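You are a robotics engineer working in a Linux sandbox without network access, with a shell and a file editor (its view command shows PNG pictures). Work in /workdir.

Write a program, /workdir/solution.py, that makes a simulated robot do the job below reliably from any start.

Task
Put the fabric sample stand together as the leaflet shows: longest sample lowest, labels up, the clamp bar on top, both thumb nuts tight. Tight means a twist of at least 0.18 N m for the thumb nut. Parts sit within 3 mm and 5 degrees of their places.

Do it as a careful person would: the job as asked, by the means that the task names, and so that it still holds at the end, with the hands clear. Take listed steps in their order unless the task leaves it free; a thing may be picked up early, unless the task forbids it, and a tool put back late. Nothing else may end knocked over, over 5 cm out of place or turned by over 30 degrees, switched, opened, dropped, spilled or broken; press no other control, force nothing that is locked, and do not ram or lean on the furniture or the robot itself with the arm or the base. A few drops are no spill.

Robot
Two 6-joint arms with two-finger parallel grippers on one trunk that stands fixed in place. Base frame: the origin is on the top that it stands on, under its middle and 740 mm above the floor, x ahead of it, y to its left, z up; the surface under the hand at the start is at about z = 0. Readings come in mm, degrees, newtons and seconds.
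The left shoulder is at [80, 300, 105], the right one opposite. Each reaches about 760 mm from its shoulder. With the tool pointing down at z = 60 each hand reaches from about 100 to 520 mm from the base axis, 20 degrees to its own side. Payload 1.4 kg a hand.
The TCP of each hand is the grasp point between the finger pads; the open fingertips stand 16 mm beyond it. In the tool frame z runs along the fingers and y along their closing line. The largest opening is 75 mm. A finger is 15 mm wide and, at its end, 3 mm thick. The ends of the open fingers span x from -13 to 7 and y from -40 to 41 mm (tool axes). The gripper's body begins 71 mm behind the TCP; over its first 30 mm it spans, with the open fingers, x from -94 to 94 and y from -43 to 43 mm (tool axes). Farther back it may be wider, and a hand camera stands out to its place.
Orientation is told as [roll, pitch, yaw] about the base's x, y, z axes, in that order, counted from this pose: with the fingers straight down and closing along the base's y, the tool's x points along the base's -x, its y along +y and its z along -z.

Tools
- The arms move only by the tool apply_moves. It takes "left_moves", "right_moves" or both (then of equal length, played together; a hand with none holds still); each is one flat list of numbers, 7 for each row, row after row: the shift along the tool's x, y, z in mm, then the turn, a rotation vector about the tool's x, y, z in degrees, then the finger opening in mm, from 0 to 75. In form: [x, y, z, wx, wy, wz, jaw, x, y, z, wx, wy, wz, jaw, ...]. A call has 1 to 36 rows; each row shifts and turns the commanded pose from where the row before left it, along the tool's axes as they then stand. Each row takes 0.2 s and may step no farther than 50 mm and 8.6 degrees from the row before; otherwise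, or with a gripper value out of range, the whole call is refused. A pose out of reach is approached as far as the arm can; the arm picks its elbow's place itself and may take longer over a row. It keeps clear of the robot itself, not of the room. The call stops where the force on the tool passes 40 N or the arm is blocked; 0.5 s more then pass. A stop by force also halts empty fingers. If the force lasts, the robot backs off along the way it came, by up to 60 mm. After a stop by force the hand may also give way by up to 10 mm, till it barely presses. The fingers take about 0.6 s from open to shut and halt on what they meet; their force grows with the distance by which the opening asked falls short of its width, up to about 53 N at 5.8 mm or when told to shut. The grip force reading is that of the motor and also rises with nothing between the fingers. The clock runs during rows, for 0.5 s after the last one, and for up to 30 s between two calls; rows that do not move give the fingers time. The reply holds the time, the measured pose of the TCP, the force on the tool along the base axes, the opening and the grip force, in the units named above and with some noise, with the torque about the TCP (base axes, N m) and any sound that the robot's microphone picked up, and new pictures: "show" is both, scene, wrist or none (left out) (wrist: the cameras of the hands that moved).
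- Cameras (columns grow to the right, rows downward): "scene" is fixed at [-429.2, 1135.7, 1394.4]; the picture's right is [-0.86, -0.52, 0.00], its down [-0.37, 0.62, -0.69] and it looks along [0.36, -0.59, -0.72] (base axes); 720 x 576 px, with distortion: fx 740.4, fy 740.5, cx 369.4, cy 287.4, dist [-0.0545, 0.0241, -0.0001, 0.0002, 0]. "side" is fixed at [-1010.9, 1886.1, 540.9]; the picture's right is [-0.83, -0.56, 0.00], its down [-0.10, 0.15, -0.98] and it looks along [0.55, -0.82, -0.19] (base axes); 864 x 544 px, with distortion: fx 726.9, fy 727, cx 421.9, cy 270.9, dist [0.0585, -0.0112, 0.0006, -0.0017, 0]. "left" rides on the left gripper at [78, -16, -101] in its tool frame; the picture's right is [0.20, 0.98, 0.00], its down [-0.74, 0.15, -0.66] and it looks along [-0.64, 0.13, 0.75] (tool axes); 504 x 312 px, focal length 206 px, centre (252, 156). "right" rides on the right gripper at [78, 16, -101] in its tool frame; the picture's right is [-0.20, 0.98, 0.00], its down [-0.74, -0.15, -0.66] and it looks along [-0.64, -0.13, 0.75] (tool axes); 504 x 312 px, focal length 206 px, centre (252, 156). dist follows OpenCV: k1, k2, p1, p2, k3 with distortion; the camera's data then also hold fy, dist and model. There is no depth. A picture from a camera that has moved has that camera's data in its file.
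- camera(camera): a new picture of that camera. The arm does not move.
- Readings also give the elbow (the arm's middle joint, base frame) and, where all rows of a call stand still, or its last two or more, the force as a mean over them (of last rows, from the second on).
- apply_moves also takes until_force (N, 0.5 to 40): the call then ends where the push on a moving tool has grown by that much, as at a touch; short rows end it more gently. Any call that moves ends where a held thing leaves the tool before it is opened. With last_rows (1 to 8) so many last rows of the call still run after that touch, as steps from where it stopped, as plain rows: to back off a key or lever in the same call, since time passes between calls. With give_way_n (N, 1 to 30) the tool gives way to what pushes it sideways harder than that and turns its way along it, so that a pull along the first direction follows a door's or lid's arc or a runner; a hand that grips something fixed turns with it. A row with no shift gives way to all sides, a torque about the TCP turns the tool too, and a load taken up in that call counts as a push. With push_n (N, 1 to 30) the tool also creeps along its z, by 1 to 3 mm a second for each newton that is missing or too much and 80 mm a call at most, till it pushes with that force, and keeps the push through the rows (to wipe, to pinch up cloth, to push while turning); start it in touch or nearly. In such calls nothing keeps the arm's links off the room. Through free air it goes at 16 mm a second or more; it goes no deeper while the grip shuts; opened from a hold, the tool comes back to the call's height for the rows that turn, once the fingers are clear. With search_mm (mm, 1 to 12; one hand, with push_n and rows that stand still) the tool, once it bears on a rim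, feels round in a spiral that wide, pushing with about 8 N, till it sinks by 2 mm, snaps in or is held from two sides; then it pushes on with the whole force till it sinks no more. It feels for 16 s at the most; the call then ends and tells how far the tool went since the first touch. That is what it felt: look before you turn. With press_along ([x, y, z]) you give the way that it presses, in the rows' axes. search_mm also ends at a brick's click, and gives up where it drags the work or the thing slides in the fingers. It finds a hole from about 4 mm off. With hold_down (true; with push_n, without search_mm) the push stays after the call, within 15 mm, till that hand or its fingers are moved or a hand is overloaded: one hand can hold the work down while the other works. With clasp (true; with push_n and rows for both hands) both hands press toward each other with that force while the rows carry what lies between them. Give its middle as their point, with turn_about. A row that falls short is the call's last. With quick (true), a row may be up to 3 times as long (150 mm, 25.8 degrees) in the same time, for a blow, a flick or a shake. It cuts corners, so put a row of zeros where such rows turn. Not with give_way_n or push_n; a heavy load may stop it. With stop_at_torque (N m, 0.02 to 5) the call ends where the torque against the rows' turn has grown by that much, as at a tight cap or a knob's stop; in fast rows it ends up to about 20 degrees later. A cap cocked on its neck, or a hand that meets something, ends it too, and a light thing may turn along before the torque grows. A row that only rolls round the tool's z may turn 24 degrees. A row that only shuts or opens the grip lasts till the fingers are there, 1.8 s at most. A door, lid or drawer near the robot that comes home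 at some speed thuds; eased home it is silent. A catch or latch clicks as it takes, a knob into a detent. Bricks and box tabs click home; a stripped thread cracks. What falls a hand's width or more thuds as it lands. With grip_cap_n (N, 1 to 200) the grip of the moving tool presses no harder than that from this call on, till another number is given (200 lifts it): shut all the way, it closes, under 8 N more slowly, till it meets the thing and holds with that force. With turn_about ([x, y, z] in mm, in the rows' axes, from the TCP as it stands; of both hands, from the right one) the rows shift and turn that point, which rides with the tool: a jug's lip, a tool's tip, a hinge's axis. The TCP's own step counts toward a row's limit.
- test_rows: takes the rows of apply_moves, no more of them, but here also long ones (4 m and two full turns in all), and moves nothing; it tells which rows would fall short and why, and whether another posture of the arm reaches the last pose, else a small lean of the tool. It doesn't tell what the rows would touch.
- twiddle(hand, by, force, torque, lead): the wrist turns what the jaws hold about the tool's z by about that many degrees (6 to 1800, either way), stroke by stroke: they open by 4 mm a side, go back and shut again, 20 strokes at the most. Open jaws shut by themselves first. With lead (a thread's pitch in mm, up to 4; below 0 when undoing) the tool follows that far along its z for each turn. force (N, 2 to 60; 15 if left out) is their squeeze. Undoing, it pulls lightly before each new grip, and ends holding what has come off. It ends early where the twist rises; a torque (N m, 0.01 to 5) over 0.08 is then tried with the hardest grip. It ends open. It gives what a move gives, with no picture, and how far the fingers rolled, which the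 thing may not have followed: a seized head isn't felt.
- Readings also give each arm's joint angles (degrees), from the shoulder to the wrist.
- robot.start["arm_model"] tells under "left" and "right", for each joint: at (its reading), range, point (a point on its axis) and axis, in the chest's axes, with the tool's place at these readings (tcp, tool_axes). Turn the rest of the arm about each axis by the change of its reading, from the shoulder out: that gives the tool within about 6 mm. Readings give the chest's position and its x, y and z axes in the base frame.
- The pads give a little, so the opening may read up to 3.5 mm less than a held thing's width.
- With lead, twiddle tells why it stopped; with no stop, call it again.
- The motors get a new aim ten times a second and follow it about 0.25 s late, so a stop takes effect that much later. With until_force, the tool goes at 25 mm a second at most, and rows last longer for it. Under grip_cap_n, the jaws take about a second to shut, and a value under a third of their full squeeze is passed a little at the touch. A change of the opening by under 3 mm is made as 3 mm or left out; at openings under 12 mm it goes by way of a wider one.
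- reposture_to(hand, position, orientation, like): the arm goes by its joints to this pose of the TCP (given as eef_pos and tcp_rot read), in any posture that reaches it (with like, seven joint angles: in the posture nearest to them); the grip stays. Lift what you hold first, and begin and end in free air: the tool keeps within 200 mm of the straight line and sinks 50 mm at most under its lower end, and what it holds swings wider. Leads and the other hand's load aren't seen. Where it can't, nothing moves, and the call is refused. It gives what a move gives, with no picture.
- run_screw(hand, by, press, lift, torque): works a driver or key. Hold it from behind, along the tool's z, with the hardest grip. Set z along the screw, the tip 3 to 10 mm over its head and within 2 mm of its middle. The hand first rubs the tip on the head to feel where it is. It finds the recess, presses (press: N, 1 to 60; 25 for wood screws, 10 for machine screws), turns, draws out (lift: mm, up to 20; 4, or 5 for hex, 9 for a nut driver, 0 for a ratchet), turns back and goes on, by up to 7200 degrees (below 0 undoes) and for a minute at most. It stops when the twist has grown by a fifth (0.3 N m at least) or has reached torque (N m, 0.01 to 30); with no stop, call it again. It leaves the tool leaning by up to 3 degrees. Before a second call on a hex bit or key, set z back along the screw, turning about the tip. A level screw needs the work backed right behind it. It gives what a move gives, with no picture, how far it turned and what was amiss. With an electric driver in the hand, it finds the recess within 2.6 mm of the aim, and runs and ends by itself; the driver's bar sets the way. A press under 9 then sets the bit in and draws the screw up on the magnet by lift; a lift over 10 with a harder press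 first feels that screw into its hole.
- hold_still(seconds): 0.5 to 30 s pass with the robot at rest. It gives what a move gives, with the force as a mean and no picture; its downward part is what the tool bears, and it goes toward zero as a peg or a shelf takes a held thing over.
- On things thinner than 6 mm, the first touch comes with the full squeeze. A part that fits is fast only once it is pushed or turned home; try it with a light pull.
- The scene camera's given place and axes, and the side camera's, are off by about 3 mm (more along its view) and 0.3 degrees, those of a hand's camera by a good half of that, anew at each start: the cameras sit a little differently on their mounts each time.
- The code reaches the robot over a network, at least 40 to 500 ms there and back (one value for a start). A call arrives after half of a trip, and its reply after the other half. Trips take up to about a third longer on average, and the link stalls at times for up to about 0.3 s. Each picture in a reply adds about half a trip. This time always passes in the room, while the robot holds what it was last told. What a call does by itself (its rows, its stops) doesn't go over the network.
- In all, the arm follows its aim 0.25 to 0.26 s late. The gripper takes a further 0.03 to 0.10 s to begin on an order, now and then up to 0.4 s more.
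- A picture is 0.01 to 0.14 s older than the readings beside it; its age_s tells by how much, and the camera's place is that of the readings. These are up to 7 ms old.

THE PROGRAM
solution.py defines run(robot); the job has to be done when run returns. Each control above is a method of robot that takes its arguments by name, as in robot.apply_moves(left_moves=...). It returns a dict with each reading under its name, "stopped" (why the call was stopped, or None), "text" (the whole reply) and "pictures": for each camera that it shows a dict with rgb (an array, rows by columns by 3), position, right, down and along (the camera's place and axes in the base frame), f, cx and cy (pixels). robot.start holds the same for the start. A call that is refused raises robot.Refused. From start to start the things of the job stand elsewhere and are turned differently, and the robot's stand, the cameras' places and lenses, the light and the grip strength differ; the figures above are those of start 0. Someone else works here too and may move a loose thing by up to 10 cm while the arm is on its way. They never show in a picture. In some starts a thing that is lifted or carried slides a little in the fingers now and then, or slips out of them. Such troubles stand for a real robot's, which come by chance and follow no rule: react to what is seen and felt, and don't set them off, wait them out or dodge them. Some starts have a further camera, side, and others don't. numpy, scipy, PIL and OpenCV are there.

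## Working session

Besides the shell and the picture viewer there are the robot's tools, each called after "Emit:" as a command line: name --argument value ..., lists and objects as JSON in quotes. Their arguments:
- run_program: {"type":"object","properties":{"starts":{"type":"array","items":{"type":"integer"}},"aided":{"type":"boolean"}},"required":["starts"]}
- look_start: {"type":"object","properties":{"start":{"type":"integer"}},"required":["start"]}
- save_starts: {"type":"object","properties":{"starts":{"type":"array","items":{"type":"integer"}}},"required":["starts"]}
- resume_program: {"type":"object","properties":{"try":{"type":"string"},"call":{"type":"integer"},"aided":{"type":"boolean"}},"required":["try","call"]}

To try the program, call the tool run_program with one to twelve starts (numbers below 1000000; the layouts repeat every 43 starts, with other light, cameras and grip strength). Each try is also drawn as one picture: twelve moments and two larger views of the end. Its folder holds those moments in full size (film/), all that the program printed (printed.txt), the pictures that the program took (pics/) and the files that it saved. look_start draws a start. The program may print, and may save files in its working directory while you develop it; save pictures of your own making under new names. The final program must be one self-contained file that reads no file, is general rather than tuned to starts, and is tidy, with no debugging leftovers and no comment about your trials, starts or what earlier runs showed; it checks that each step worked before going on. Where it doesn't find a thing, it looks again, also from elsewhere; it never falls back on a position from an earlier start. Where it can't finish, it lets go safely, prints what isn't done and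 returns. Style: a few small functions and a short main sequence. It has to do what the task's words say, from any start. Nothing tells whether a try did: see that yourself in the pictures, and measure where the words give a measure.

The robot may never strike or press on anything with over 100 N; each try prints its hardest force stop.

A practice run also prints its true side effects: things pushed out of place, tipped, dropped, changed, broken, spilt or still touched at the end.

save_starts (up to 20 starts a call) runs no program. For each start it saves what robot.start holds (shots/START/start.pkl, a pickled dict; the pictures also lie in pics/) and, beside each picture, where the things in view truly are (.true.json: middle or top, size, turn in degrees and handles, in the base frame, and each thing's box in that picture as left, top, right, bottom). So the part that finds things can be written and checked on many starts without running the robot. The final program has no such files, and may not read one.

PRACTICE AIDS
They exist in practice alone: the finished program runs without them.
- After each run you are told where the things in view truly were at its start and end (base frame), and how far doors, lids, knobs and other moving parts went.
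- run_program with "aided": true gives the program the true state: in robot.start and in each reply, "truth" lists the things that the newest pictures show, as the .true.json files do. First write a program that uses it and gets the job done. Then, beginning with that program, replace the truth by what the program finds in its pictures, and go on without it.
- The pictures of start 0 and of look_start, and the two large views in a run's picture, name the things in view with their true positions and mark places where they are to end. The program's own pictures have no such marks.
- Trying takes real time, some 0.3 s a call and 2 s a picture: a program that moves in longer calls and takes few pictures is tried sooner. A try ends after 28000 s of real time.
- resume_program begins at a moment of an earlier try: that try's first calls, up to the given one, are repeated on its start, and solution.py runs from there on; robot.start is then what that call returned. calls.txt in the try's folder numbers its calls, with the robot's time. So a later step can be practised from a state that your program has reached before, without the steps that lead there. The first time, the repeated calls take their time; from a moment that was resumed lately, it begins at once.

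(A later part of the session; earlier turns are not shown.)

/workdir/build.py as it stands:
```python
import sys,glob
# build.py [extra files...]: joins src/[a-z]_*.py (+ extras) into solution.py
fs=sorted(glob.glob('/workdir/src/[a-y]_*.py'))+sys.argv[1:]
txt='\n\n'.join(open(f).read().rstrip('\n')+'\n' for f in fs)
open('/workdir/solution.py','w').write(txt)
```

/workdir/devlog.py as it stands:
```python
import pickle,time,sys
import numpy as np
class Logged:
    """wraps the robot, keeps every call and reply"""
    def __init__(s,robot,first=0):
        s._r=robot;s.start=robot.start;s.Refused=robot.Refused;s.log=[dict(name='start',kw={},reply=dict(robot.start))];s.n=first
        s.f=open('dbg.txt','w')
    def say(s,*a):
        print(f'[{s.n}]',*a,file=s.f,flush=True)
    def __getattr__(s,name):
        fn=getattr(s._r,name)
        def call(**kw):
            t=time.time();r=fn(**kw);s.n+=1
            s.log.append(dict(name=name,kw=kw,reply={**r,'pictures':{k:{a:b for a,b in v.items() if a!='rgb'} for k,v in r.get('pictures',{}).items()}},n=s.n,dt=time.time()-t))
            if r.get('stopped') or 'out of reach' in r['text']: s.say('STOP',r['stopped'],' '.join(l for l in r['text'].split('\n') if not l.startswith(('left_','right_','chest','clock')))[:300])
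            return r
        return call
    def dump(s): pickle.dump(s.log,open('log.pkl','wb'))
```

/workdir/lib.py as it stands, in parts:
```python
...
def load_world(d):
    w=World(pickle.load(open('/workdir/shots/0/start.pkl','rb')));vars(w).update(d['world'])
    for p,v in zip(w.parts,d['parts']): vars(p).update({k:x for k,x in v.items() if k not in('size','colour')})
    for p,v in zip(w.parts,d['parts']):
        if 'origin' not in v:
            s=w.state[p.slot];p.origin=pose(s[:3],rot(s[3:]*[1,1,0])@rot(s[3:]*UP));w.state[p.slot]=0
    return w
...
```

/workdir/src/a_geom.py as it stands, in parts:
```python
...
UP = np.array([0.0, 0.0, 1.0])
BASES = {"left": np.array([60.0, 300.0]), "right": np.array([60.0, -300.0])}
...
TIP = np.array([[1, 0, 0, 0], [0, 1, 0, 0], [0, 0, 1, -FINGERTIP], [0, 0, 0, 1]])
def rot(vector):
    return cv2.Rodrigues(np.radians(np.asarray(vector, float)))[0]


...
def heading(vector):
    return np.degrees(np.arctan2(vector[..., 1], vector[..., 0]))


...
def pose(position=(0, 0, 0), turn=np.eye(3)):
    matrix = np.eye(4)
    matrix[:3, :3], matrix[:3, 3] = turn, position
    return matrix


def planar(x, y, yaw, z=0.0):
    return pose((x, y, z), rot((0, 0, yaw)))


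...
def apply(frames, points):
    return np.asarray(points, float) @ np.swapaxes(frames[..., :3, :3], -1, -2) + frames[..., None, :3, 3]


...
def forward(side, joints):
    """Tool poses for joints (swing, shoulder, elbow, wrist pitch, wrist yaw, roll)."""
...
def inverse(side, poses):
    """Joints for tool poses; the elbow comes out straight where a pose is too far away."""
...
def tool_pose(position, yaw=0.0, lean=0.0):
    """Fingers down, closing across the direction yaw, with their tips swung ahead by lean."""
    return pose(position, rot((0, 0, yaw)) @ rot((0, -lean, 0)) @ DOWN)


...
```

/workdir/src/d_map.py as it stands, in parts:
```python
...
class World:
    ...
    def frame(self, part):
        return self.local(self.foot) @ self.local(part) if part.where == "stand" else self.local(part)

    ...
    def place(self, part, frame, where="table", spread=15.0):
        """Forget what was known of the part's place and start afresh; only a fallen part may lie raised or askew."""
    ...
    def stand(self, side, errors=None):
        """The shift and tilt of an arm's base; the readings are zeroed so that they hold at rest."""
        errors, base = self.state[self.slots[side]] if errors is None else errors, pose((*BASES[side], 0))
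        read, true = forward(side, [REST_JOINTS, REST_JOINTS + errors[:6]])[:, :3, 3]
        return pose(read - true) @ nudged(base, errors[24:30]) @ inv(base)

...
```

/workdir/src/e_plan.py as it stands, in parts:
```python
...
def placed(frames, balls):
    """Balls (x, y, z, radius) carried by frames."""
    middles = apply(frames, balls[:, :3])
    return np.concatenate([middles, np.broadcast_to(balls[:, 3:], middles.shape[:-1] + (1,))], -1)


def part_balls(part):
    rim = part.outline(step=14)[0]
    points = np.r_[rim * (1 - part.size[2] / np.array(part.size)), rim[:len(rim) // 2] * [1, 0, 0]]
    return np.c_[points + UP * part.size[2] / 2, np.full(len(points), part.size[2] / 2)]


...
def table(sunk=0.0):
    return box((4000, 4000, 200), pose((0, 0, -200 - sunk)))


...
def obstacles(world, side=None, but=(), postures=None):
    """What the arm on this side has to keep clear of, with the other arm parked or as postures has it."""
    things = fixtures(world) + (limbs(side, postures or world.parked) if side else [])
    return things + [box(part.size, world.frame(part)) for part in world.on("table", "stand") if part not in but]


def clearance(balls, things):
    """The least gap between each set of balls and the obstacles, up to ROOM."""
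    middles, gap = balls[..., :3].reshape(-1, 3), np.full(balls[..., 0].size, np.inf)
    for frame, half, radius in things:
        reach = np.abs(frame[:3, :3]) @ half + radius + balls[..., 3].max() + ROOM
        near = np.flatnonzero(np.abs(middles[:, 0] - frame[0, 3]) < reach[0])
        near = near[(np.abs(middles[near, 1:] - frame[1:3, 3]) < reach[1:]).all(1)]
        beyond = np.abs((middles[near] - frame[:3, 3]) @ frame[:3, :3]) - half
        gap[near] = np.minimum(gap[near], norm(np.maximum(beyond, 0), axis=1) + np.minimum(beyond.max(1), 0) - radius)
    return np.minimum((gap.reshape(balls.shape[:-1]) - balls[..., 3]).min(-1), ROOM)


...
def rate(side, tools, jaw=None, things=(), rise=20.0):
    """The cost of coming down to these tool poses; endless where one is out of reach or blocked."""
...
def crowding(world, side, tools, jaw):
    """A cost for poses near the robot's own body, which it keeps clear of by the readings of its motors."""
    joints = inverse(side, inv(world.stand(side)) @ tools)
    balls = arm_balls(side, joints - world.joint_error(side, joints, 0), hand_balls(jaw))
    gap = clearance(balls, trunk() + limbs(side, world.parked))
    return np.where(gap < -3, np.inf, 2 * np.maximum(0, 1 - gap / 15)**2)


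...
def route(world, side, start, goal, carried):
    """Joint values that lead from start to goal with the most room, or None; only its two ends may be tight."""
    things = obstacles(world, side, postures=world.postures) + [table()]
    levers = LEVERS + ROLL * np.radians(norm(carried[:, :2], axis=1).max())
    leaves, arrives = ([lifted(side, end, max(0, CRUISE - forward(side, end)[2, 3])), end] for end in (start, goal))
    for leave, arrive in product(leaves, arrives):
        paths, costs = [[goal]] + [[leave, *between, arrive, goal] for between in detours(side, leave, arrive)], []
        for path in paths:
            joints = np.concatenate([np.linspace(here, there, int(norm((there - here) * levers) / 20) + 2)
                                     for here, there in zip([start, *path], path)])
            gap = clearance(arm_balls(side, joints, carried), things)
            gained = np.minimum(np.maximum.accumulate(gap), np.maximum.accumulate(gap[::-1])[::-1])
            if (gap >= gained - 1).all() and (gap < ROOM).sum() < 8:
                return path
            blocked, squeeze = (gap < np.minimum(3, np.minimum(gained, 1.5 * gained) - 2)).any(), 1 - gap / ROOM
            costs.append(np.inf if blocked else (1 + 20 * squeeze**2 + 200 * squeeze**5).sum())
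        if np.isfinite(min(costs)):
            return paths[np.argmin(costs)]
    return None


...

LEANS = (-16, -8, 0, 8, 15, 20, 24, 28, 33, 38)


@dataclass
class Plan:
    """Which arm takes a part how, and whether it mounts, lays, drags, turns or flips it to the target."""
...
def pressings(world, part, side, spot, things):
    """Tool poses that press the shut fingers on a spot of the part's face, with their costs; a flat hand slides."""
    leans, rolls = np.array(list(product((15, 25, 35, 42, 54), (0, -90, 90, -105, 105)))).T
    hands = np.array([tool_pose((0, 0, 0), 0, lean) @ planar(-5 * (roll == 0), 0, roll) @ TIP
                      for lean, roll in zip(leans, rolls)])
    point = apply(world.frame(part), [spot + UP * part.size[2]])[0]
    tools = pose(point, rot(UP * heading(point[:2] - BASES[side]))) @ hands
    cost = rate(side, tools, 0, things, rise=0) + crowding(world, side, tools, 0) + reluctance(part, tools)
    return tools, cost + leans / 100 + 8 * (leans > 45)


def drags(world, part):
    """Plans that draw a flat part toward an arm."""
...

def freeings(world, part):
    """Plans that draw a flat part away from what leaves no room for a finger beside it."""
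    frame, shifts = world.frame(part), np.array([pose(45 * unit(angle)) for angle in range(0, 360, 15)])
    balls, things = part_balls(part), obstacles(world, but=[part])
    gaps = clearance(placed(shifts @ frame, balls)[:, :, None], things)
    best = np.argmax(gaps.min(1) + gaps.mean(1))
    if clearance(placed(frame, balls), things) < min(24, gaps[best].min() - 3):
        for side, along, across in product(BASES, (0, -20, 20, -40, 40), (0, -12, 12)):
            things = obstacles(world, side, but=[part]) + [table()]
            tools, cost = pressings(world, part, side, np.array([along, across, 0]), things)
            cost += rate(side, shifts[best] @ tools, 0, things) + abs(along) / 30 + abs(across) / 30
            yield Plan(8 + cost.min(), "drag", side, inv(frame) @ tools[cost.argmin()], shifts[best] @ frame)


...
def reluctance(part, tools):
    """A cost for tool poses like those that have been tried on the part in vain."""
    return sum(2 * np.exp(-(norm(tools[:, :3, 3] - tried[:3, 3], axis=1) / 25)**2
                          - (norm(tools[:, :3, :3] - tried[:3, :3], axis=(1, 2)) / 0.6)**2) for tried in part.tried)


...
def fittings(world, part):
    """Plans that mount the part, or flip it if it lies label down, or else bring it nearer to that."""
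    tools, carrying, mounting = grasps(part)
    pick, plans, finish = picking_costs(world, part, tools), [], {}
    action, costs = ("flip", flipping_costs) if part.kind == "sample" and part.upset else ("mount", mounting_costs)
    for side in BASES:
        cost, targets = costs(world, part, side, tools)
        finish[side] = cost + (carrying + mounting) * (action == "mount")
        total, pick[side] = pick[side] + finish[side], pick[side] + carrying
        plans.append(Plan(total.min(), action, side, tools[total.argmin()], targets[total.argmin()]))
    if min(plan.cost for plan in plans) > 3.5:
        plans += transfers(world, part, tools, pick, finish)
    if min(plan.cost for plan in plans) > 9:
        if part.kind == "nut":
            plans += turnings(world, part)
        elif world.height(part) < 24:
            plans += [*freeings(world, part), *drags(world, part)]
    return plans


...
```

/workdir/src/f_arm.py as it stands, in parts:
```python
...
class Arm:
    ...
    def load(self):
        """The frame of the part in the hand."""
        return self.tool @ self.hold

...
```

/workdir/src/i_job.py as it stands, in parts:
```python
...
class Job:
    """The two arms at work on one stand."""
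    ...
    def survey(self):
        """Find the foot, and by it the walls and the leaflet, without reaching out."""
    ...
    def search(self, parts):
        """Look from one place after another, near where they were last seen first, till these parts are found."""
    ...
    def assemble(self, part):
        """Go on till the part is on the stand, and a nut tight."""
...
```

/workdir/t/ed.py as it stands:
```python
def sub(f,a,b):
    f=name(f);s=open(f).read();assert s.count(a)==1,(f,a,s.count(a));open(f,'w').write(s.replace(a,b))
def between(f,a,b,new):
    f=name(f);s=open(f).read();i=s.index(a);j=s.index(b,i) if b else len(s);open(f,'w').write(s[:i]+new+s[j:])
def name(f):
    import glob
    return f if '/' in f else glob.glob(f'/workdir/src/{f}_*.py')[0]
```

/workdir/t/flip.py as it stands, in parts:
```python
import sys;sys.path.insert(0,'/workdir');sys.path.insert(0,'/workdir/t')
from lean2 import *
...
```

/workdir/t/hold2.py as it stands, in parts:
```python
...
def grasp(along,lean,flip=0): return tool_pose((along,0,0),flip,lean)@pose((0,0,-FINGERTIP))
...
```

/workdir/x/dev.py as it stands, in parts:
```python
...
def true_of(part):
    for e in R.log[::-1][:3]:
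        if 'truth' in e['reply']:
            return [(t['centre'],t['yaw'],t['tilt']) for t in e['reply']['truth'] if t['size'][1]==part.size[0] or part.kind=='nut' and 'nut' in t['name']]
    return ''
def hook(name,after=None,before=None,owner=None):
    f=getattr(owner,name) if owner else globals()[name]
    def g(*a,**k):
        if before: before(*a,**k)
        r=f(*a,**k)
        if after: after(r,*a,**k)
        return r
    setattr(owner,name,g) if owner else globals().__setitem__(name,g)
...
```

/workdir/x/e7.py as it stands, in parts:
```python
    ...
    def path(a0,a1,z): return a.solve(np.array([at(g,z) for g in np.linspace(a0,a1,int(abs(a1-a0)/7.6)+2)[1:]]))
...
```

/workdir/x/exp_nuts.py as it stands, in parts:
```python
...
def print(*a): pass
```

```bash
cd /workdir; export OMP_NUM_THREADS=1 OPENBLAS_NUM_THREADS=1
cat > t/dr3.py <<'E'
import sys;sys.path.insert(0,'/workdir')
from lib import *
fs=[sorted(glob.glob(d+'/ck*.pkl'))[-1] for d in glob.glob('runs/045_*')]+glob.glob('runs/044*593*/ck0258.pkl')
for f in fs:
    w=load_world(pickle.load(open(f,'rb')));p=w.parts[6];frame=planar(805,-216,-90.5);side='right'
    print(f,w.stand(side)[:3,3],w.state[w.slots[side]][:6])
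    for lean in (38,42,45):
      out=[]
      for inset in (5,8,14):
        spot=np.array([72.5-inset,-25+inset,8]);point=apply(frame,[spot])[0]
        hands=np.array([tool_pose((0,0,0),0,lean)@planar(0,0,r)@TIP for r in (90,105,111)])
        tools=pose(point,rot(UP*heading(point[:2]-BASES[side])))@hands
        J=inverse(side,inv(w.stand(side))@tools);out.append(J[:,2].round());
      print('  ',lean,*out,norm(forward(side,J)[:,:3,3]-(inv(w.stand(side))@tools)[:,:3,3],axis=1).round(),J[1].round())
E
python3 t/dr3.py
```

```text
runs/045_start292/ck0054.pkl [15.98 -1.96 -4.75] [ 0.34  0.22 -0.43  4.47 -0.99 -1.52]
   38 [14. 14. 14.] [14. 14. 14.] [14. 14. 14.] [37. 27. 23.] [  -2.   79.   14.   49.    2. -102.]
   42 [14. 14. 23.] [14. 14. 14.] [14. 14. 14.] [21. 11.  8.] [  -2.   80.   14.   44.    3. -102.]
   45 [14. 35. 39.] [14. 30. 35.] [14. 14. 26.] [10.  1.  0.] [  -2.   81.   14.   40.    3. -102.]
runs/045_start421/ck0059.pkl [19.39 -0.73 -5.81] [ 0.31 -0.02 -0.07  4.74 -0.71 -1.3 ]
   38 [14. 14. 14.] [14. 14. 14.] [14. 14. 14.] [34. 24. 20.] [  -2.   79.   14.   49.    2. -102.]
   42 [14. 20. 29.] [14. 14. 23.] [14. 14. 14.] [18.  8.  5.] [  -2.   80.   14.   44.    3. -102.]
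   45 [24. 38. 42.] [14. 35. 39.] [14. 25. 31.] [7. 0. 0.] [  -2.   76.   25.   35.    3. -102.]
runs/045_start507/ck0056.pkl [17.55 -0.47 -3.52] [ 0.41  0.11  0.38  4.14 -0.86 -1.15]
   38 [14. 14. 14.] [14. 14. 14.] [14. 14. 14.] [35. 25. 21.] [  -2.   79.   14.   49.    2. -102.]
   42 [14. 14. 26.] [14. 14. 16.] [14. 14. 14.] [20. 10.  6.] [  -2.   80.   14.   44.    2. -102.]
   45 [20. 37. 40.] [14. 33. 37.] [14. 21. 29.] [8. 0. 0.] [  -2.   78.   21.   37.    3. -102.]
runs/045_start335/ck0057.pkl [15.87 -2.43  1.55] [ 0.32  0.38  0.8   3.26 -0.78 -1.58]
   38 [14. 14. 14.] [14. 14. 14.] [14. 14. 14.] [36. 26. 22.] [  -2.   80.   14.   49.    2. -102.]
   42 [14. 14. 24.] [14. 14. 14.] [14. 14. 14.] [20. 11.  7.] [  -2.   81.   14.   44.    2. -102.]
   45 [14. 35. 39.] [14. 31. 36.] [14. 14. 27.] [9. 0. 0.] [  -2.   82.   14.   40.    3. -102.]
runs/045_start593/ck0059.pkl [20.01 -0.66 -3.36] [ 0.24 -0.11  0.35  4.46 -0.73 -1.28]
   38 [14. 14. 14.] [14. 14. 14.] [14. 14. 14.] [33. 23. 19.] [  -2.   79.   14.   49.    2. -102.]
   42 [14. 23. 31.] [14. 14. 25.] [14. 14. 14.] [17.  7.  4.] [  -2.   80.   14.   44.    3. -102.]
   45 [27. 39. 43.] [17. 36. 40.] [14. 27. 33.] [6. 0. 0.] [  -2.   75.   27.   34.    3. -102.]
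runs/045_start378/ck0042.pkl [19.15 -2.53 -1.46] [ 0.4  -0.08  0.68  4.18 -1.02 -1.56]
   38 [14. 14. 14.] [14. 14. 14.] [14. 14. 14.] [33. 23. 19.] [  -2.   80.   14.   49.    2. -102.]
   42 [14. 22. 30.] [14. 14. 24.] [14. 14. 14.] [18.  8.  4.] [  -2.   81.   14.   44.    3. -102.]
   45 [26. 39. 42.] [14. 35. 39.] [14. 26. 32.] [6. 0. 0.] [  -2.   76.   26.   34.    3. -102.]
runs/045_start464/ck0060.pkl [17.69 -0.42 -2.13] [-0.07 -0.03  0.91  3.61 -0.46 -1.26]
   38 [14. 14. 14.] [14. 14. 14.] [14. 14. 14.] [34. 24. 20.] [  -2.   80.   14.   49.    3. -102.]
   42 [14. 15. 28.] [14. 14. 20.] [14. 14. 14.] [19.  9.  5.] [  -2.   81.   14.   44.    3. -102.]
   45 [22. 37. 41.] [14. 34. 38.] [14. 23. 30.] [8. 0. 0.] [  -2.   77.   23.   35.    3. -102.]
runs/045_start550/ck0058.pkl [20.46  0.63 -8.03] [ 0.46 -0.21 -0.58  6.01 -1.45 -1.12]
   38 [14. 14. 14.] [14. 14. 14.] [14. 14. 14.] [33. 23. 19.] [  -2.   79.   14.   50.    2. -102.]
   42 [14. 22. 30.] [14. 14. 24.] [14. 14. 14.] [18.  8.  4.] [  -2.   80.   14.   45.    2. -102.]
   45 [25. 39. 42.] [14. 35. 39.] [14. 26. 32.] [7. 0. 0.] [  -2.   75.   26.   35.    3. -102.]
runs/044_start593/ck0258.pkl [19.39 -0.94 -4.64] [ 0.35  0.46  0.47  3.78 -0.9  -1.31]
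   38 [14. 14. 14.] [14. 14. 14.] [14. 14. 14.] [34. 24. 20.] [  -2.   80.   14.   49.    2. -102.]
   42 [14. 17. 28.] [14. 14. 21.] [14. 14. 14.] [19.  9.  5.] [  -2.   81.   14.   44.    2. -102.]
   45 [23. 37. 41.] [14. 34. 38.] [14. 23. 30.] [8. 0. 0.] [  -2.   77.   23.   35.    3. -102.]
```

```bash
cd /workdir; export OMP_NUM_THREADS=1 OPENBLAS_NUM_THREADS=1
cp -r src src_bak_0035
cat > /tmp/e.py <<'E'
import sys;sys.path.insert(0,'/workdir/t')
from ed import *
sub('e','''def clearance(balls, things):''','''def relative(world, side, things):
    """The obstacles as they stand to an arm whose base is a little off."""
    unshift = inv(world.stand(side))
    return [(unshift @ frame, half, radius) for frame, half, radius in things]


def clearance(balls, things):''')
sub('e','''    things = obstacles(world, side, postures=world.postures) + [table()]
''','''    things = relative(world, side, obstacles(world, side, postures=world.postures) + [table()])
''')
sub('e','''product((15, 25, 35, 42, 54), (0, -90, 90, -105, 105))''','''product((15, 25, 35, 42, 50, 54), (0, -90, 90, -105, 105))''')
sub('e','''    cost = rate(side, tools, 0, things, rise=0) + crowding(world, side, tools, 0) + reluctance(part, tools)
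    return tools, cost + leans / 100 + 8 * (leans > 45)
''','''    cost = rate(side, inv(world.stand(side)) @ tools, 0, relative(world, side, things), rise=0)
    return tools, cost + crowding(world, side, tools, 0) + reluctance(part, tools) + leans / 100 + 8 * (leans > 45)
''')
sub('e','''def freeings(world, part):''','''def shoves(world, part):
    """Plans that swing an end of a flat part toward an arm by a slanting push on its end face."""
    frame, (length, _, thickness) = world.frame(part), part.size
    for side, end in product(BASES, (-1, 1)):
        near = np.sign(apply(inv(frame), [[*BASES[side], 0]])[0, 1])
        spot, shift = np.array([end * (length / 2 + 21), 3 * near, -thickness]), frame[:3, :2] @ [-60 * end, 40 * near]
        tools, cost = pressings(world, part, side, spot, obstacles(world, side) + [table(4)])
        if clearance(placed(pose(shift) @ frame, part_balls(part)), obstacles(world, side, [part])) > 3:
            yield Plan(10 + cost.min(), "drag", side, inv(frame) @ tools[cost.argmin()], pose(shift) @ frame)


def freeings(world, part):''')
sub('e','[*freeings(world, part), *drags(world, part)]','[*freeings(world, part), *drags(world, part), *shoves(world, part)]')
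E
python3 /tmp/e.py
cat > t/dr4.py <<'E'
import sys;sys.path.insert(0,'/workdir')
from lib import *
def xyz(F): return np.r_[F[:3,3],heading(F[:3,0])].round()
fs=[sorted(glob.glob(d+'/ck*.pkl'))[-1] for d in glob.glob('runs/045_*')][:4]+glob.glob('runs/044*593*/ck0258.pkl')
for f in fs:
    w=load_world(pickle.load(open(f,'rb')));p=w.parts[6];p.tried=();p.fallen=False
    for F in (planar(805,-216,-90.5),planar(785,-190,-112)):
      w.place(p,F);t=time.time()
      for fn in (drags,shoves):
        r=min(fn(w,p),key=lambda x:x.cost,default=None)
        print(f[5:17],fn.__name__,r and (round(r.cost,1),xyz(r.grasp@inv(TIP)),round(np.degrees(np.arccos(-r.grasp[2,2]))),xyz(r.target),inverse('right',inv(w.stand('right'))@F@r.grasp).round()),round(time.time()-t,1))
E
python3 t/dr4.py
```

```text
045_start292 drags (np.float64(26.0), array([  33.,  -11.,    8., -176.]), 54, array([ 685., -224.,    0.,  -90.]), array([ -0.,  68.,  45.,  13.,   3., -88.])) 3.1
045_start292 shoves (np.float64(inf), array([ -91.,    1.,    1., -119.]), 15, array([ 764., -276.,    0.,  -90.]), array([ 14.,  78.,  14.,  78., -10., -43.])) 3.2
045_start292 drags (np.float64(18.0), array([  55.,  -11.,    8., -153.]), 42, array([ 704., -228.,    0., -112.]), array([  1.,  65.,  41.,  31.,   3., -87.])) 3.4
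045_start292 shoves (np.float64(inf), array([-93.,   2.,   1., -96.]), 15, array([ 725., -231.,    0., -112.]), array([ 15.,  78.,  14.,  78., -10., -42.])) 3.5
045_start421 drags (np.float64(25.9), array([  33.,  -11.,    8., -176.]), 54, array([ 685., -224.,    0.,  -90.]), array([ -0.,  67.,  47.,  12.,   3., -87.])) 3.1
045_start421 shoves (np.float64(21.4), array([93., -3.,  0., -0.]), 54, array([ 766., -156.,    0.,  -90.]), array([ 4., 70., 43., 13., -4., 87.])) 3.2
045_start421 drags (np.float64(17.9), array([  55.,  -11.,    8., -153.]), 42, array([ 704., -228.,    0., -112.]), array([  1.,  64.,  44.,  30.,   3., -87.])) 3.0
045_start421 shoves (np.float64(12.8), array([  94.,   -3.,    0., -156.]), 42, array([ 770., -119.,    0., -112.]), array([ -2.,  61.,  52.,  25.,   3., -87.])) 3.1
045_start507 drags (np.float64(25.8), array([  55.,  -11.,    8., -177.]), 54, array([ 685., -221.,    0.,  -90.]), array([ -2.,  67.,  47.,  12.,   3., -87.])) 2.3
045_start507 shoves (np.float64(21.5), array([93., -3.,  0., -0.]), 54, array([ 766., -156.,    0.,  -90.]), array([ 4., 71., 42., 14., -4., 88.])) 2.4
045_start507 drags (np.float64(17.9), array([  55.,  -11.,    8., -153.]), 42, array([ 704., -228.,    0., -112.]), array([  1.,  65.,  43.,  31.,   3., -87.])) 2.5
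045_start507 shoves (np.float64(12.8), array([  94.,   -3.,    0., -156.]), 42, array([ 770., -119.,    0., -112.]), array([ -2.,  61.,  51.,  26.,   3., -87.])) 2.5
045_start335 drags (np.float64(25.9), array([  55.,  -11.,    8., -177.]), 54, array([ 685., -221.,    0.,  -90.]), array([ -2.,  68.,  46.,  12.,   3., -87.])) 2.7
045_start335 shoves (np.float64(21.5), array([93., -3.,  0., -0.]), 54, array([ 766., -156.,    0.,  -90.]), array([ 4., 72., 40., 14., -4., 87.])) 2.8
045_start335 drags (np.float64(17.9), array([  55.,  -11.,    8., -153.]), 42, array([ 704., -228.,    0., -112.]), array([  1.,  66.,  42.,  30.,   3., -87.])) 2.6
045_start335 shoves (np.float64(12.8), array([  94.,   -3.,    0., -156.]), 42, array([ 770., -119.,    0., -112.]), array([ -2.,  62.,  51.,  25.,   3., -87.])) 2.7
044_start593 drags (np.float64(21.0), array([  58.,   -0.,    8., -178.]), 54, array([ 471., -351.,    0.,  -90.]), array([ -2.,  72.,  38.,  16.,   3., -87.])) 3.3
044_start593 shoves (np.float64(21.4), array([93., -3.,  0., -0.]), 54, array([ 766., -156.,    0.,  -90.]), array([ 4., 71., 43., 13., -4., 87.])) 3.5
044_start593 drags (np.float64(12.6), array([  55.,  -11.,    8., -153.]), 42, array([ 513., -318.,    0., -112.]), array([  1.,  65.,  44.,  30.,   3., -87.])) 3.7
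044_start593 shoves (np.float64(12.8), array([  94.,   -3.,    0., -156.]), 42, array([ 770., -119.,    0., -112.]), array([ -2.,  62.,  52.,  25.,   3., -87.])) 3.8
```

```bash
cd /workdir; export OMP_NUM_THREADS=1 OPENBLAS_NUM_THREADS=1
cat > /tmp/e.py <<'E'
import sys;sys.path.insert(0,'/workdir/t')
from ed import *
sub('e','''LEANS = (-16, -8, 0, 8, 15, 20, 24, 28, 33, 38)
''','''LEANS = (-16, -8, 0, 8, 15, 20, 24, 28, 33, 38)
SLIDING_COST = 14
''')
sub('e','''    return tools, cost + crowding(world, side, tools, 0) + reluctance(part, tools) + leans / 100 + 8 * (leans > 45)
''','''    cost += crowding(world, side, tools, 0) + reluctance(part, tools)
    return tools, cost + leans / 100 + SLIDING_COST * (leans > 45)
''')
between('e','def shoves(world, part):','def freeings(','''def shoves(world, part):
    """Plans that swing an end of a flat part nearer by a slanting push on its end face, where only a flat hand gets."""
    frame, (length, _, thickness) = world.frame(part), part.size
    for side, end, across in product(BASES, (-1, 1), (3, 7, 11)):
        near = np.sign(apply(inv(frame), [[*BASES[side], 0]])[0, 1])
        spot = np.array([end * (length / 2 + 19), near * across, -thickness])
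        tools, cost = pressings(world, part, side, spot, obstacles(world, side) + [table(5)])
        shifted = pose(frame[:3, :2] @ [-60 * end, 35 * near]) @ frame
        if cost.min() > SLIDING_COST and clearance(placed(shifted, part_balls(part)), obstacles(world, but=[part])) > 3:
            yield Plan(3 + cost.min() + across / 5, "drag", side, inv(frame) @ tools[cost.argmin()], shifted)


''')
E
python3 /tmp/e.py; python3 t/dr4.py | cut -c1-200
cat > x/exp_drag.py <<'E'
def main(robot):
    job=Job(robot);job.survey();w=job.world;p=w.parts[6];job.search([p])
    _m=globals()['mount']
    def stop(arm,*a): raise RuntimeError('gripped')
    globals()['mount']=globals()['lay']=stop
    hook('drag',lambda r,*a:print('DRAG',true_of(p)))
    try: job.assemble(p)
    except RuntimeError as e: print(e)
E
python3 build.py x/dev.py x/exp_drag.py
```

```text
045_start292 drags (np.float64(32.0), array([  33.,  -11.,    8., -176.]), 54, array([ 685., -224.,    0.,  -90.]), array([ -0.,  68.,  45.,  13.,   3., -88.])) 2.7
045_start292 shoves (np.float64(20.8), array([91., -3.,  0., -0.]), 54, array([ 771., -156.,    0.,  -90.]), array([ 4., 72., 40., 15., -4., 87.])) 2.9
045_start292 drags (np.float64(18.0), array([  55.,  -11.,    8., -153.]), 42, array([ 704., -228.,    0., -112.]), array([  1.,  65.,  41.,  31.,   3., -87.])) 2.7
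045_start292 shoves (np.float64(inf), array([-91.,   2.,   1., -96.]), 15, array([ 730., -233.,    0., -112.]), array([ 15.,  78.,  14.,  78., -10., -42.])) 3.0
045_start421 drags (np.float64(31.9), array([  33.,  -11.,    8., -176.]), 54, array([ 685., -224.,    0.,  -90.]), array([ -0.,  67.,  47.,  12.,   3., -87.])) 3.0
045_start421 shoves (np.float64(20.6), array([91., -3.,  0., -0.]), 54, array([ 771., -156.,    0.,  -90.]), array([ 4., 70., 43., 13., -4., 87.])) 3.3
045_start421 drags (np.float64(17.9), array([  55.,  -11.,    8., -153.]), 42, array([ 704., -228.,    0., -112.]), array([  1.,  64.,  44.,  30.,   3., -87.])) 2.8
045_start421 shoves (np.float64(inf), array([-91.,   2.,   1., -96.]), 15, array([ 730., -233.,    0., -112.]), array([ 15.,  78.,  14.,  78., -10., -42.])) 2.9
045_start507 drags (np.float64(31.8), array([  55.,  -11.,    8., -177.]), 54, array([ 685., -221.,    0.,  -90.]), array([ -2.,  67.,  47.,  12.,   3., -87.])) 2.2
045_start507 shoves (np.float64(20.7), array([91., -3.,  0., -0.]), 54, array([ 771., -156.,    0.,  -90.]), array([ 4., 71., 42., 14., -4., 88.])) 2.4
045_start507 drags (np.float64(17.9), array([  55.,  -11.,    8., -153.]), 42, array([ 704., -228.,    0., -112.]), array([  1.,  65.,  43.,  31.,   3., -87.])) 2.4
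045_start507 shoves (np.float64(inf), array([-91.,   2.,   1., -96.]), 15, array([ 730., -233.,    0., -112.]), array([ 15.,  78.,  14.,  78., -10., -42.])) 2.6
045_start335 drags (np.float64(31.9), array([  55.,  -11.,    8., -177.]), 54, array([ 685., -221.,    0.,  -90.]), array([ -2.,  68.,  46.,  12.,   3., -87.])) 2.1
045_start335 shoves (np.float64(20.7), array([91., -3.,  0., -0.]), 54, array([ 771., -156.,    0.,  -90.]), array([ 4., 72., 40., 14., -4., 87.])) 2.2
045_start335 drags (np.float64(17.9), array([  55.,  -11.,    8., -153.]), 42, array([ 704., -228.,    0., -112.]), array([  1.,  66.,  42.,  30.,   3., -87.])) 2.3
045_start335 shoves (np.float64(inf), array([-91.,   2.,   1., -96.]), 15, array([ 730., -233.,    0., -112.]), array([ 15.,  78.,  14.,  77., -10., -42.])) 2.6
044_start593 drags (np.float64(27.0), array([  58.,   -0.,    8., -178.]), 54, array([ 471., -351.,    0.,  -90.]), array([ -2.,  72.,  38.,  16.,   3., -87.])) 3.6
044_start593 shoves (np.float64(20.6), array([91., -3.,  0., -0.]), 54, array([ 771., -156.,    0.,  -90.]), array([ 4., 71., 43., 13., -4., 87.])) 3.8
044_start593 drags (np.float64(12.6), array([  55.,  -11.,    8., -153.]), 42, array([ 513., -318.,    0., -112.]), array([  1.,  65.,  44.,  30.,   3., -87.])) 4.6
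044_start593 shoves (np.float64(inf), array([-91.,   2.,   1., -96.]), 15, array([ 730., -233.,    0., -112.]), array([ 15.,  78.,  14.,  78., -10., -42.])) 4.9
```

Emit:
run_program --starts '[593,550,507,464,421,378,335,292]' --aided true

```text
start 593: the program ran to its end; ended at 351 s after 106 calls; force stops 0; side effects: none; picture: runs/046_start593/film.png
truly, at the start (base frame, mm): fabric sample middle [543.0, -311.0, 4.0], turned -45.0 degrees; fabric sample middle [214.0, -127.0, 4.0], turned 138.0 degrees; fabric sample middle [141.0, 204.0, 4.0], turned 143.0 degrees; fabric sample middle [513.0, -209.0, 4.0], turned -50.0 degrees; fabric sample middle [221.0, 53.0, 4.0], turned -73.0 degrees; fabric sample middle [805.0, -216.0, 4.0], turned 179.0 degrees; fabric sample middle [296.0, -477.0, 4.0], turned 45.0 degrees; clamp bar middle [661.0, -429.0, 5.0], turned 172.0 degrees; thumb nut middle [95.0, -51.0, 9.0], turned 113.0 degrees; thumb nut middle [329.0, 16.0, 9.0], turned 79.0 degrees; sample stand leaflet middle [586.0, 71.0, 133.0], turned -42.0 degrees; sample stand foot middle [385.0, -152.0, 49.0], turned -45.0 degrees
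truly, at the end (base frame, mm): fabric sample middle [543.0, -311.0, 4.0], turned -45.0 degrees; fabric sample middle [214.0, -127.0, 4.0], turned 138.0 degrees; fabric sample middle [141.0, 204.0, 4.0], turned 143.0 degrees; fabric sample middle [513.0, -209.0, 4.0], turned -50.0 degrees; fabric sample middle [221.0, 53.0, 4.0], turned -73.0 degrees; fabric sample middle [805.0, -216.0, 4.0], turned 179.0 degrees; fabric sample middle [296.0, -477.0, 4.0], turned 45.0 degrees; clamp bar middle [661.0, -429.0, 5.0], turned 172.0 degrees; thumb nut middle [95.0, -51.0, 9.0], turned 113.0 degrees; thumb nut middle [329.0, 16.0, 9.0], turned 79.0 degrees; sample stand leaflet middle [586.0, 71.0, 133.0], turned -42.0 degrees; sample stand foot middle [385.0, -152.0, 49.0], turned -45.0 degrees
the right arm was stopped: stopped in row 21 (right hand): the arm was blocked; the commanded pose is now the measured one
the beige sample isn't where it was
the beige sample isn't where it was
neither arm can get near the beige sample
neither arm can get at the beige sample
neither arm can get near the beige sample
the beige sample has been moved
neither arm can get near the beige sample
the beige sample isn't where it was
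neither arm can get near the beige sample
the beige sample has been moved
neither arm can get near the beige sample
neither arm can get at the beige sample
neither arm can get near the beige sample
the beige sample has been moved
dev limit

start 550: the program ran to its end; ended at 254 s after 85 calls; force stops 0; side effects: none; picture: runs/046_start550/film.png
truly, at the start (base frame, mm): fabric sample middle [543.0, -311.0, 4.0], turned -45.0 degrees; fabric sample middle [214.0, -127.0, 4.0], turned 138.0 degrees; fabric sample middle [141.0, 204.0, 4.0], turned 143.0 degrees; fabric sample middle [513.0, -209.0, 4.0], turned -50.0 degrees; fabric sample middle [221.0, 53.0, 4.0], turned -73.0 degrees; fabric sample middle [805.0, -216.0, 4.0], turned 179.0 degrees; fabric sample middle [296.0, -477.0, 4.0], turned 45.0 degrees; clamp bar middle [661.0, -429.0, 5.0], turned 172.0 degrees; thumb nut middle [95.0, -51.0, 9.0], turned 113.0 degrees; thumb nut middle [329.0, 16.0, 9.0], turned 79.0 degrees; sample stand leaflet middle [586.0, 71.0, 133.0], turned -42.0 degrees; sample stand foot middle [385.0, -152.0, 49.0], turned -45.0 degrees
truly, at the end (base frame, mm): fabric sample middle [543.0, -311.0, 4.0], turned -45.0 degrees; fabric sample middle [214.0, -127.0, 4.0], turned 138.0 degrees; fabric sample middle [141.0, 204.0, 4.0], turned 143.0 degrees; fabric sample middle [513.0, -209.0, 4.0], turned -50.0 degrees; fabric sample middle [221.0, 53.0, 4.0], turned -73.0 degrees; fabric sample middle [805.0, -216.0, 4.0], turned 179.0 degrees; fabric sample middle [296.0, -477.0, 4.0], turned 45.0 degrees; clamp bar middle [661.0, -429.0, 5.0], turned 172.0 degrees; thumb nut middle [95.0, -51.0, 9.0], turned 113.0 degrees; thumb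 nut middle [329.0, 16.0, 9.0], turned 79.0 degrees; sample stand leaflet middle [586.0, 71.0, 133.0], turned -42.0 degrees; sample stand foot middle [385.0, -152.0, 49.0], turned -45.0 degrees; model trunk middle [-103.0, 491.0, 16.0], turned -45.0 degrees
the right arm was stopped: stopped in row 19 (right hand): the arm was blocked; the commanded pose is now the measured one
the beige sample isn't where it was
the beige sample isn't where it was
neither arm can get near the beige sample
neither arm can get at the beige sample
neither arm can get near the beige sample
the beige sample has been moved
neither arm can get near the beige sample
the beige sample isn't where it was
neither arm can get near the beige sample
neither arm can get at the beige sample
neither arm can get near the beige sample
neither arm can get at the beige sample
neither arm can get near the beige sample
neither arm can get at the beige sample
dev limit

start 507: the program ran to its end; ended at 295 s after 96 calls; force stops 0; side effects: none; picture: runs/046_start507/film.png
truly, at the start (base frame, mm): fabric sample middle [543.0, -311.0, 4.0], turned -45.0 degrees; fabric sample middle [214.0, -127.0, 4.0], turned 138.0 degrees; fabric sample middle [141.0, 204.0, 4.0], turned 143.0 degrees; fabric sample middle [513.0, -209.0, 4.0], turned -50.0 degrees; fabric sample middle [221.0, 53.0, 4.0], turned -73.0 degrees; fabric sample middle [805.0, -216.0, 4.0], turned 179.0 degrees; fabric sample middle [296.0, -477.0, 4.0], turned 45.0 degrees; clamp bar middle [661.0, -429.0, 5.0], turned 172.0 degrees; thumb nut middle [95.0, -51.0, 9.0], turned 113.0 degrees; thumb nut middle [329.0, 16.0, 9.0], turned 79.0 degrees; sample stand leaflet middle [586.0, 71.0, 133.0],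 turned -42.0 degrees; sample stand foot middle [385.0, -152.0, 49.0], turned -45.0 degrees
truly, at the end (base frame, mm): fabric sample middle [543.0, -311.0, 4.0], turned -45.0 degrees; fabric sample middle [214.0, -127.0, 4.0], turned 138.0 degrees; fabric sample middle [141.0, 204.0, 4.0], turned 143.0 degrees; fabric sample middle [513.0, -209.0, 4.0], turned -50.0 degrees; fabric sample middle [221.0, 53.0, 4.0], turned -73.0 degrees; fabric sample middle [800.0, -215.0, 4.0], turned -179.0 degrees; fabric sample middle [296.0, -477.0, 4.0], turned 45.0 degrees; clamp bar middle [661.0, -429.0, 5.0], turned 172.0 degrees; thumb nut middle [95.0, -51.0, 9.0], turned 113.0 degrees; thumb nut middle [329.0, 16.0, 9.0], turned 79.0 degrees; sample stand leaflet middle [586.0, 71.0, 133.0], turned -42.0 degrees; sample stand foot middle [385.0, -152.0, 49.0], turned -45.0 degrees; model trunk middle [-103.0, 491.0, 16.0], turned -45.0 degrees
the beige sample isn't where it was
the beige sample isn't where it was
neither arm can get near the beige sample
the beige sample isn't where it was
neither arm can get near the beige sample
neither arm can get at the beige sample
neither arm can get near the beige sample
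the beige sample has been moved
neither arm can get near the beige sample
neither arm can get at the beige sample
neither arm can get near the beige sample
the beige sample has been moved
neither arm can get near the beige sample
DRAG [([800.0, -215.0, 4.0], -179.0, 0)]
neither arm can get near the beige sample
neither arm can get at the beige sample
dev limit

start 464: the program ran to its end; ended at 319 s after 96 calls; force stops 0; side effects: none; picture: runs/046_start464/film.png
truly, at the start (base frame, mm): fabric sample middle [543.0, -311.0, 4.0], turned -45.0 degrees; fabric sample middle [214.0, -127.0, 4.0], turned 138.0 degrees; fabric sample middle [141.0, 204.0, 4.0], turned 143.0 degrees; fabric sample middle [513.0, -209.0, 4.0], turned -50.0 degrees; fabric sample middle [221.0, 53.0, 4.0], turned -73.0 degrees; fabric sample middle [805.0, -216.0, 4.0], turned 179.0 degrees; fabric sample middle [296.0, -477.0, 4.0], turned 45.0 degrees; clamp bar middle [661.0, -429.0, 5.0], turned 172.0 degrees; thumb nut middle [95.0, -51.0, 9.0], turned 113.0 degrees; thumb nut middle [329.0, 16.0, 9.0], turned 79.0 degrees; sample stand leaflet middle [586.0, 71.0, 133.0], turned -42.0 degrees; sample stand foot middle [385.0, -152.0, 49.0], turned -45.0 degrees
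truly, at the end (base frame, mm): fabric sample middle [543.0, -311.0, 4.0], turned -45.0 degrees; fabric sample middle [214.0, -127.0, 4.0], turned 138.0 degrees; fabric sample middle [141.0, 204.0, 4.0], turned 143.0 degrees; fabric sample middle [513.0, -209.0, 4.0], turned -50.0 degrees; fabric sample middle [221.0, 53.0, 4.0], turned -73.0 degrees; fabric sample middle [805.0, -216.0, 4.0], turned 179.0 degrees; fabric sample middle [296.0, -477.0, 4.0], turned 45.0 degrees; clamp bar middle [661.0, -429.0, 5.0], turned 172.0 degrees; thumb nut middle [95.0, -51.0, 9.0], turned 113.0 degrees; thumb nut middle [329.0, 16.0, 9.0], turned 79.0 degrees; sample stand foot middle [385.0, -152.0, 49.0], turned -45.0 degrees; model trunk middle [-103.0, 491.0, 16.0], turned -45.0 degrees; sample stand leaflet middle [586.0, 71.0, 133.0], turned -42.0 degrees
the beige sample isn't where it was
the beige sample isn't where it was
neither arm can get near the beige sample
neither arm can get at the beige sample
neither arm can get near the beige sample
the beige sample has been moved
neither arm can get near the beige sample
neither arm can get at the beige sample
neither arm can get near the beige sample
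the beige sample has been moved
neither arm can get near the beige sample
neither arm can get at the beige sample
neither arm can get near the beige sample
neither arm can get at the beige sample
neither arm can get near the beige sample
dev limit

start 421: the program ran to its end; ended at 296 s after 101 calls; force stops 1, the hardest at 40 N; side effects: none; picture: runs/046_start421/film.png
truly, at the start (base frame, mm): fabric sample middle [543.0, -311.0, 4.0], turned -45.0 degrees; fabric sample middle [214.0, -127.0, 4.0], turned 138.0 degrees; fabric sample middle [141.0, 204.0, 4.0], turned 143.0 degrees; fabric sample middle [513.0, -209.0, 4.0], turned -50.0 degrees; fabric sample middle [221.0, 53.0, 4.0], turned -73.0 degrees; fabric sample middle [805.0, -216.0, 4.0], turned 179.0 degrees; fabric sample middle [296.0, -477.0, 4.0], turned 45.0 degrees; clamp bar middle [661.0, -429.0, 5.0], turned 172.0 degrees; thumb nut middle [95.0, -51.0, 9.0], turned 113.0 degrees; thumb nut middle [329.0, 16.0, 9.0], turned 79.0 degrees; sample stand leaflet middle [586.0, 71.0, 133.0], turned -42.0 degrees; sample stand foot middle [385.0, -152.0, 49.0], turned -45.0 degrees
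truly, at the end (base frame, mm): fabric sample middle [543.0, -311.0, 4.0], turned -45.0 degrees; fabric sample middle [214.0, -127.0, 4.0], turned 138.0 degrees; fabric sample middle [141.0, 204.0, 4.0], turned 143.0 degrees; fabric sample middle [513.0, -209.0, 4.0], turned -50.0 degrees; fabric sample middle [221.0, 53.0, 4.0], turned -73.0 degrees; fabric sample middle [805.0, -216.0, 4.0], turned 179.0 degrees; fabric sample middle [296.0, -477.0, 4.0], turned 45.0 degrees; clamp bar middle [661.0, -429.0, 5.0], turned 172.0 degrees; thumb nut middle [95.0, -51.0, 9.0], turned 113.0 degrees; thumb nut middle [329.0, 16.0, 9.0], turned 79.0 degrees; sample stand leaflet middle [586.0, 71.0, 133.0], turned -42.0 degrees; sample stand foot middle [385.0, -152.0, 49.0], turned -45.0 degrees
the right arm was stopped: stopped in row 21 (right hand): the arm was blocked; the commanded pose is now the measured one
the right arm was stopped: stopped in row 5 (right hand): the force on the tool passed its limit at 40 N (the readings are from after the stop); the commanded pose is now the measured one
the beige sample isn't where it was
the beige sample isn't where it was
neither arm can get near the beige sample
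the beige sample has been moved
neither arm can get near the beige sample
the beige sample has been moved
neither arm can get near the beige sample
the beige sample isn't where it was
neither arm can get near the beige sample
the beige sample has been moved
neither arm can get near the beige sample
neither arm can get at the beige sample
neither arm can get near the beige sample
dev limit

start 378: the program ran to its end; ended at 268 s after 88 calls; force stops 1, the hardest at 40 N; side effects: none; picture: runs/046_start378/film.png
truly, at the start (base frame, mm): fabric sample middle [543.0, -311.0, 4.0], turned -45.0 degrees; fabric sample middle [214.0, -127.0, 4.0], turned 138.0 degrees; fabric sample middle [141.0, 204.0, 4.0], turned 143.0 degrees; fabric sample middle [513.0, -209.0, 4.0], turned -50.0 degrees; fabric sample middle [221.0, 53.0, 4.0], turned -73.0 degrees; fabric sample middle [805.0, -216.0, 4.0], turned 179.0 degrees; fabric sample middle [296.0, -477.0, 4.0], turned 45.0 degrees; clamp bar middle [661.0, -429.0, 5.0], turned 172.0 degrees; thumb nut middle [95.0, -51.0, 9.0], turned 113.0 degrees; thumb nut middle [329.0, 16.0, 9.0], turned 79.0 degrees; sample stand leaflet middle [586.0, 71.0, 133.0], turned -42.0 degrees; sample stand foot middle [385.0, -152.0, 49.0], turned -45.0 degrees
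truly, at the end (base frame, mm): fabric sample middle [543.0, -311.0, 4.0], turned -45.0 degrees; fabric sample middle [214.0, -127.0, 4.0], turned 138.0 degrees; fabric sample middle [141.0, 204.0, 4.0], turned 143.0 degrees; fabric sample middle [513.0, -209.0, 4.0], turned -50.0 degrees; fabric sample middle [221.0, 53.0, 4.0], turned -73.0 degrees; fabric sample middle [805.0, -216.0, 4.0], turned 179.0 degrees; fabric sample middle [296.0, -477.0, 4.0], turned 45.0 degrees; clamp bar middle [661.0, -429.0, 5.0], turned 172.0 degrees; thumb nut middle [95.0, -51.0, 9.0], turned 113.0 degrees; thumb nut middle [329.0, 16.0, 9.0], turned 79.0 degrees; sample stand leaflet middle [586.0, 71.0, 133.0], turned -42.0 degrees; model trunk middle [-103.0, 491.0, 16.0], turned -45.0 degrees; sample stand foot middle [385.0, -152.0, 49.0], turned -45.0 degrees; model fireplace wall middle [-126.0, 616.0, 58.0], turned -45.0 degrees
the right arm was stopped: stopped in row 18 (right hand): the arm was blocked; the commanded pose is now the measured one
the beige sample isn't where it was
the right arm was stopped: stopped in row 4 (right hand): the force on the tool passed its limit at 40 N (the readings are from after the stop); the commanded pose is now the measured one
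the beige sample isn't where it was
neither arm can get near the beige sample
the beige sample has been moved
neither arm can get near the beige sample
neither arm can get at the beige sample
neither arm can get near the beige sample
the beige sample has been moved
neither arm can get near the beige sample
neither arm can get at the beige sample
neither arm can get near the beige sample
neither arm can get at the beige sample
neither arm can get near the beige sample
dev limit

start 335: the program ran to its end; ended at 353 s after 117 calls; force stops 0; side effects: none; picture: runs/046_start335/film.png
truly, at the start (base frame, mm): fabric sample middle [543.0, -311.0, 4.0], turned -45.0 degrees; fabric sample middle [214.0, -127.0, 4.0], turned 138.0 degrees; fabric sample middle [141.0, 204.0, 4.0], turned 143.0 degrees; fabric sample middle [513.0, -209.0, 4.0], turned -50.0 degrees; fabric sample middle [221.0, 53.0, 4.0], turned -73.0 degrees; fabric sample middle [805.0, -216.0, 4.0], turned 179.0 degrees; fabric sample middle [296.0, -477.0, 4.0], turned 45.0 degrees; clamp bar middle [661.0, -429.0, 5.0], turned 172.0 degrees; thumb nut middle [95.0, -51.0, 9.0], turned 113.0 degrees; thumb nut middle [329.0, 16.0, 9.0], turned 79.0 degrees; sample stand leaflet middle [586.0, 71.0, 133.0], turned -42.0 degrees; sample stand foot middle [385.0, -152.0, 49.0], turned -45.0 degrees
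truly, at the end (base frame, mm): fabric sample middle [543.0, -311.0, 4.0], turned -45.0 degrees; fabric sample middle [214.0, -127.0, 4.0], turned 138.0 degrees; fabric sample middle [141.0, 204.0, 4.0], turned 143.0 degrees; fabric sample middle [513.0, -209.0, 4.0], turned -50.0 degrees; fabric sample middle [221.0, 53.0, 4.0], turned -73.0 degrees; fabric sample middle [805.0, -216.0, 4.0], turned 179.0 degrees; fabric sample middle [296.0, -477.0, 4.0], turned 45.0 degrees; clamp bar middle [661.0, -429.0, 5.0], turned 172.0 degrees; thumb nut middle [95.0, -51.0, 9.0], turned 113.0 degrees; thumb nut middle [329.0, 16.0, 9.0], turned 79.0 degrees; model trunk middle [-103.0, 491.0, 16.0], turned -45.0 degrees; sample stand foot middle [385.0, -152.0, 49.0], turned -45.0 degrees; sample stand leaflet middle [586.0, 71.0, 133.0], turned -42.0 degrees; model fireplace wall middle [-126.0, 616.0, 58.0], turned -45.0 degrees
the right arm was stopped: stopped in row 18 (right hand): the arm was blocked; the commanded pose is now the measured one
the beige sample isn't where it was
the right arm was stopped: stopped in row 15 (right hand): the arm was blocked; the commanded pose is now the measured one
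the beige sample isn't where it was
neither arm can get near the beige sample
the beige sample isn't where it was
neither arm can get near the beige sample
the beige sample isn't where it was
neither arm can get near the beige sample
the beige sample isn't where it was
neither arm can get near the beige sample
DRAG [([805.0, -216.0, 4.0], 179.0, 0)]
neither arm can get near the beige sample
the beige sample has been moved
neither arm can get near the beige sample
the beige sample isn't where it was
dev limit

start 292: the program ran to its end; ended at 337 s after 107 calls; force stops 0; side effects: none; picture: runs/046_start292/film.png
truly, at the start (base frame, mm): fabric sample middle [543.0, -311.0, 4.0], turned -45.0 degrees; fabric sample middle [214.0, -127.0, 4.0], turned 138.0 degrees; fabric sample middle [141.0, 204.0, 4.0], turned 143.0 degrees; fabric sample middle [513.0, -209.0, 4.0], turned -50.0 degrees; fabric sample middle [221.0, 53.0, 4.0], turned -73.0 degrees; fabric sample middle [805.0, -216.0, 4.0], turned 179.0 degrees; fabric sample middle [296.0, -477.0, 4.0], turned 45.0 degrees; clamp bar middle [661.0, -429.0, 5.0], turned 172.0 degrees; thumb nut middle [95.0, -51.0, 9.0], turned 113.0 degrees; thumb nut middle [329.0, 16.0, 9.0], turned 79.0 degrees; sample stand leaflet middle [586.0, 71.0, 133.0], turned -42.0 degrees; sample stand foot middle [385.0, -152.0, 49.0], turned -45.0 degrees
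truly, at the end (base frame, mm): fabric sample middle [543.0, -311.0, 4.0], turned -45.0 degrees; fabric sample middle [214.0, -127.0, 4.0], turned 138.0 degrees; fabric sample middle [141.0, 204.0, 4.0], turned 143.0 degrees; fabric sample middle [513.0, -209.0, 4.0], turned -50.0 degrees; fabric sample middle [221.0, 53.0, 4.0], turned -73.0 degrees; fabric sample middle [805.0, -216.0, 4.0], turned 179.0 degrees; fabric sample middle [296.0, -477.0, 4.0], turned 45.0 degrees; clamp bar middle [661.0, -429.0, 5.0], turned 172.0 degrees; thumb nut middle [95.0, -51.0, 9.0], turned 113.0 degrees; thumb nut middle [329.0, 16.0, 9.0], turned 79.0 degrees; sample stand leaflet middle [586.0, 71.0, 133.0], turned -42.0 degrees; sample stand foot middle [385.0, -152.0, 49.0], turned -45.0 degrees; model trunk middle [-103.0, 491.0, 16.0], turned -45.0 degrees
the beige sample isn't where it was
the beige sample isn't where it was
neither arm can get near the beige sample
the beige sample isn't where it was
neither arm can get near the beige sample
the beige sample has been moved
neither arm can get near the beige sample
the beige sample isn't where it was
neither arm can get near the beige sample
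the beige sample isn't where it was
neither arm can get near the beige sample
neither arm can get at the beige sample
neither arm can get near the beige sample
neither arm can get at the beige sample
the beige sample isn't where it was
dev limit
```

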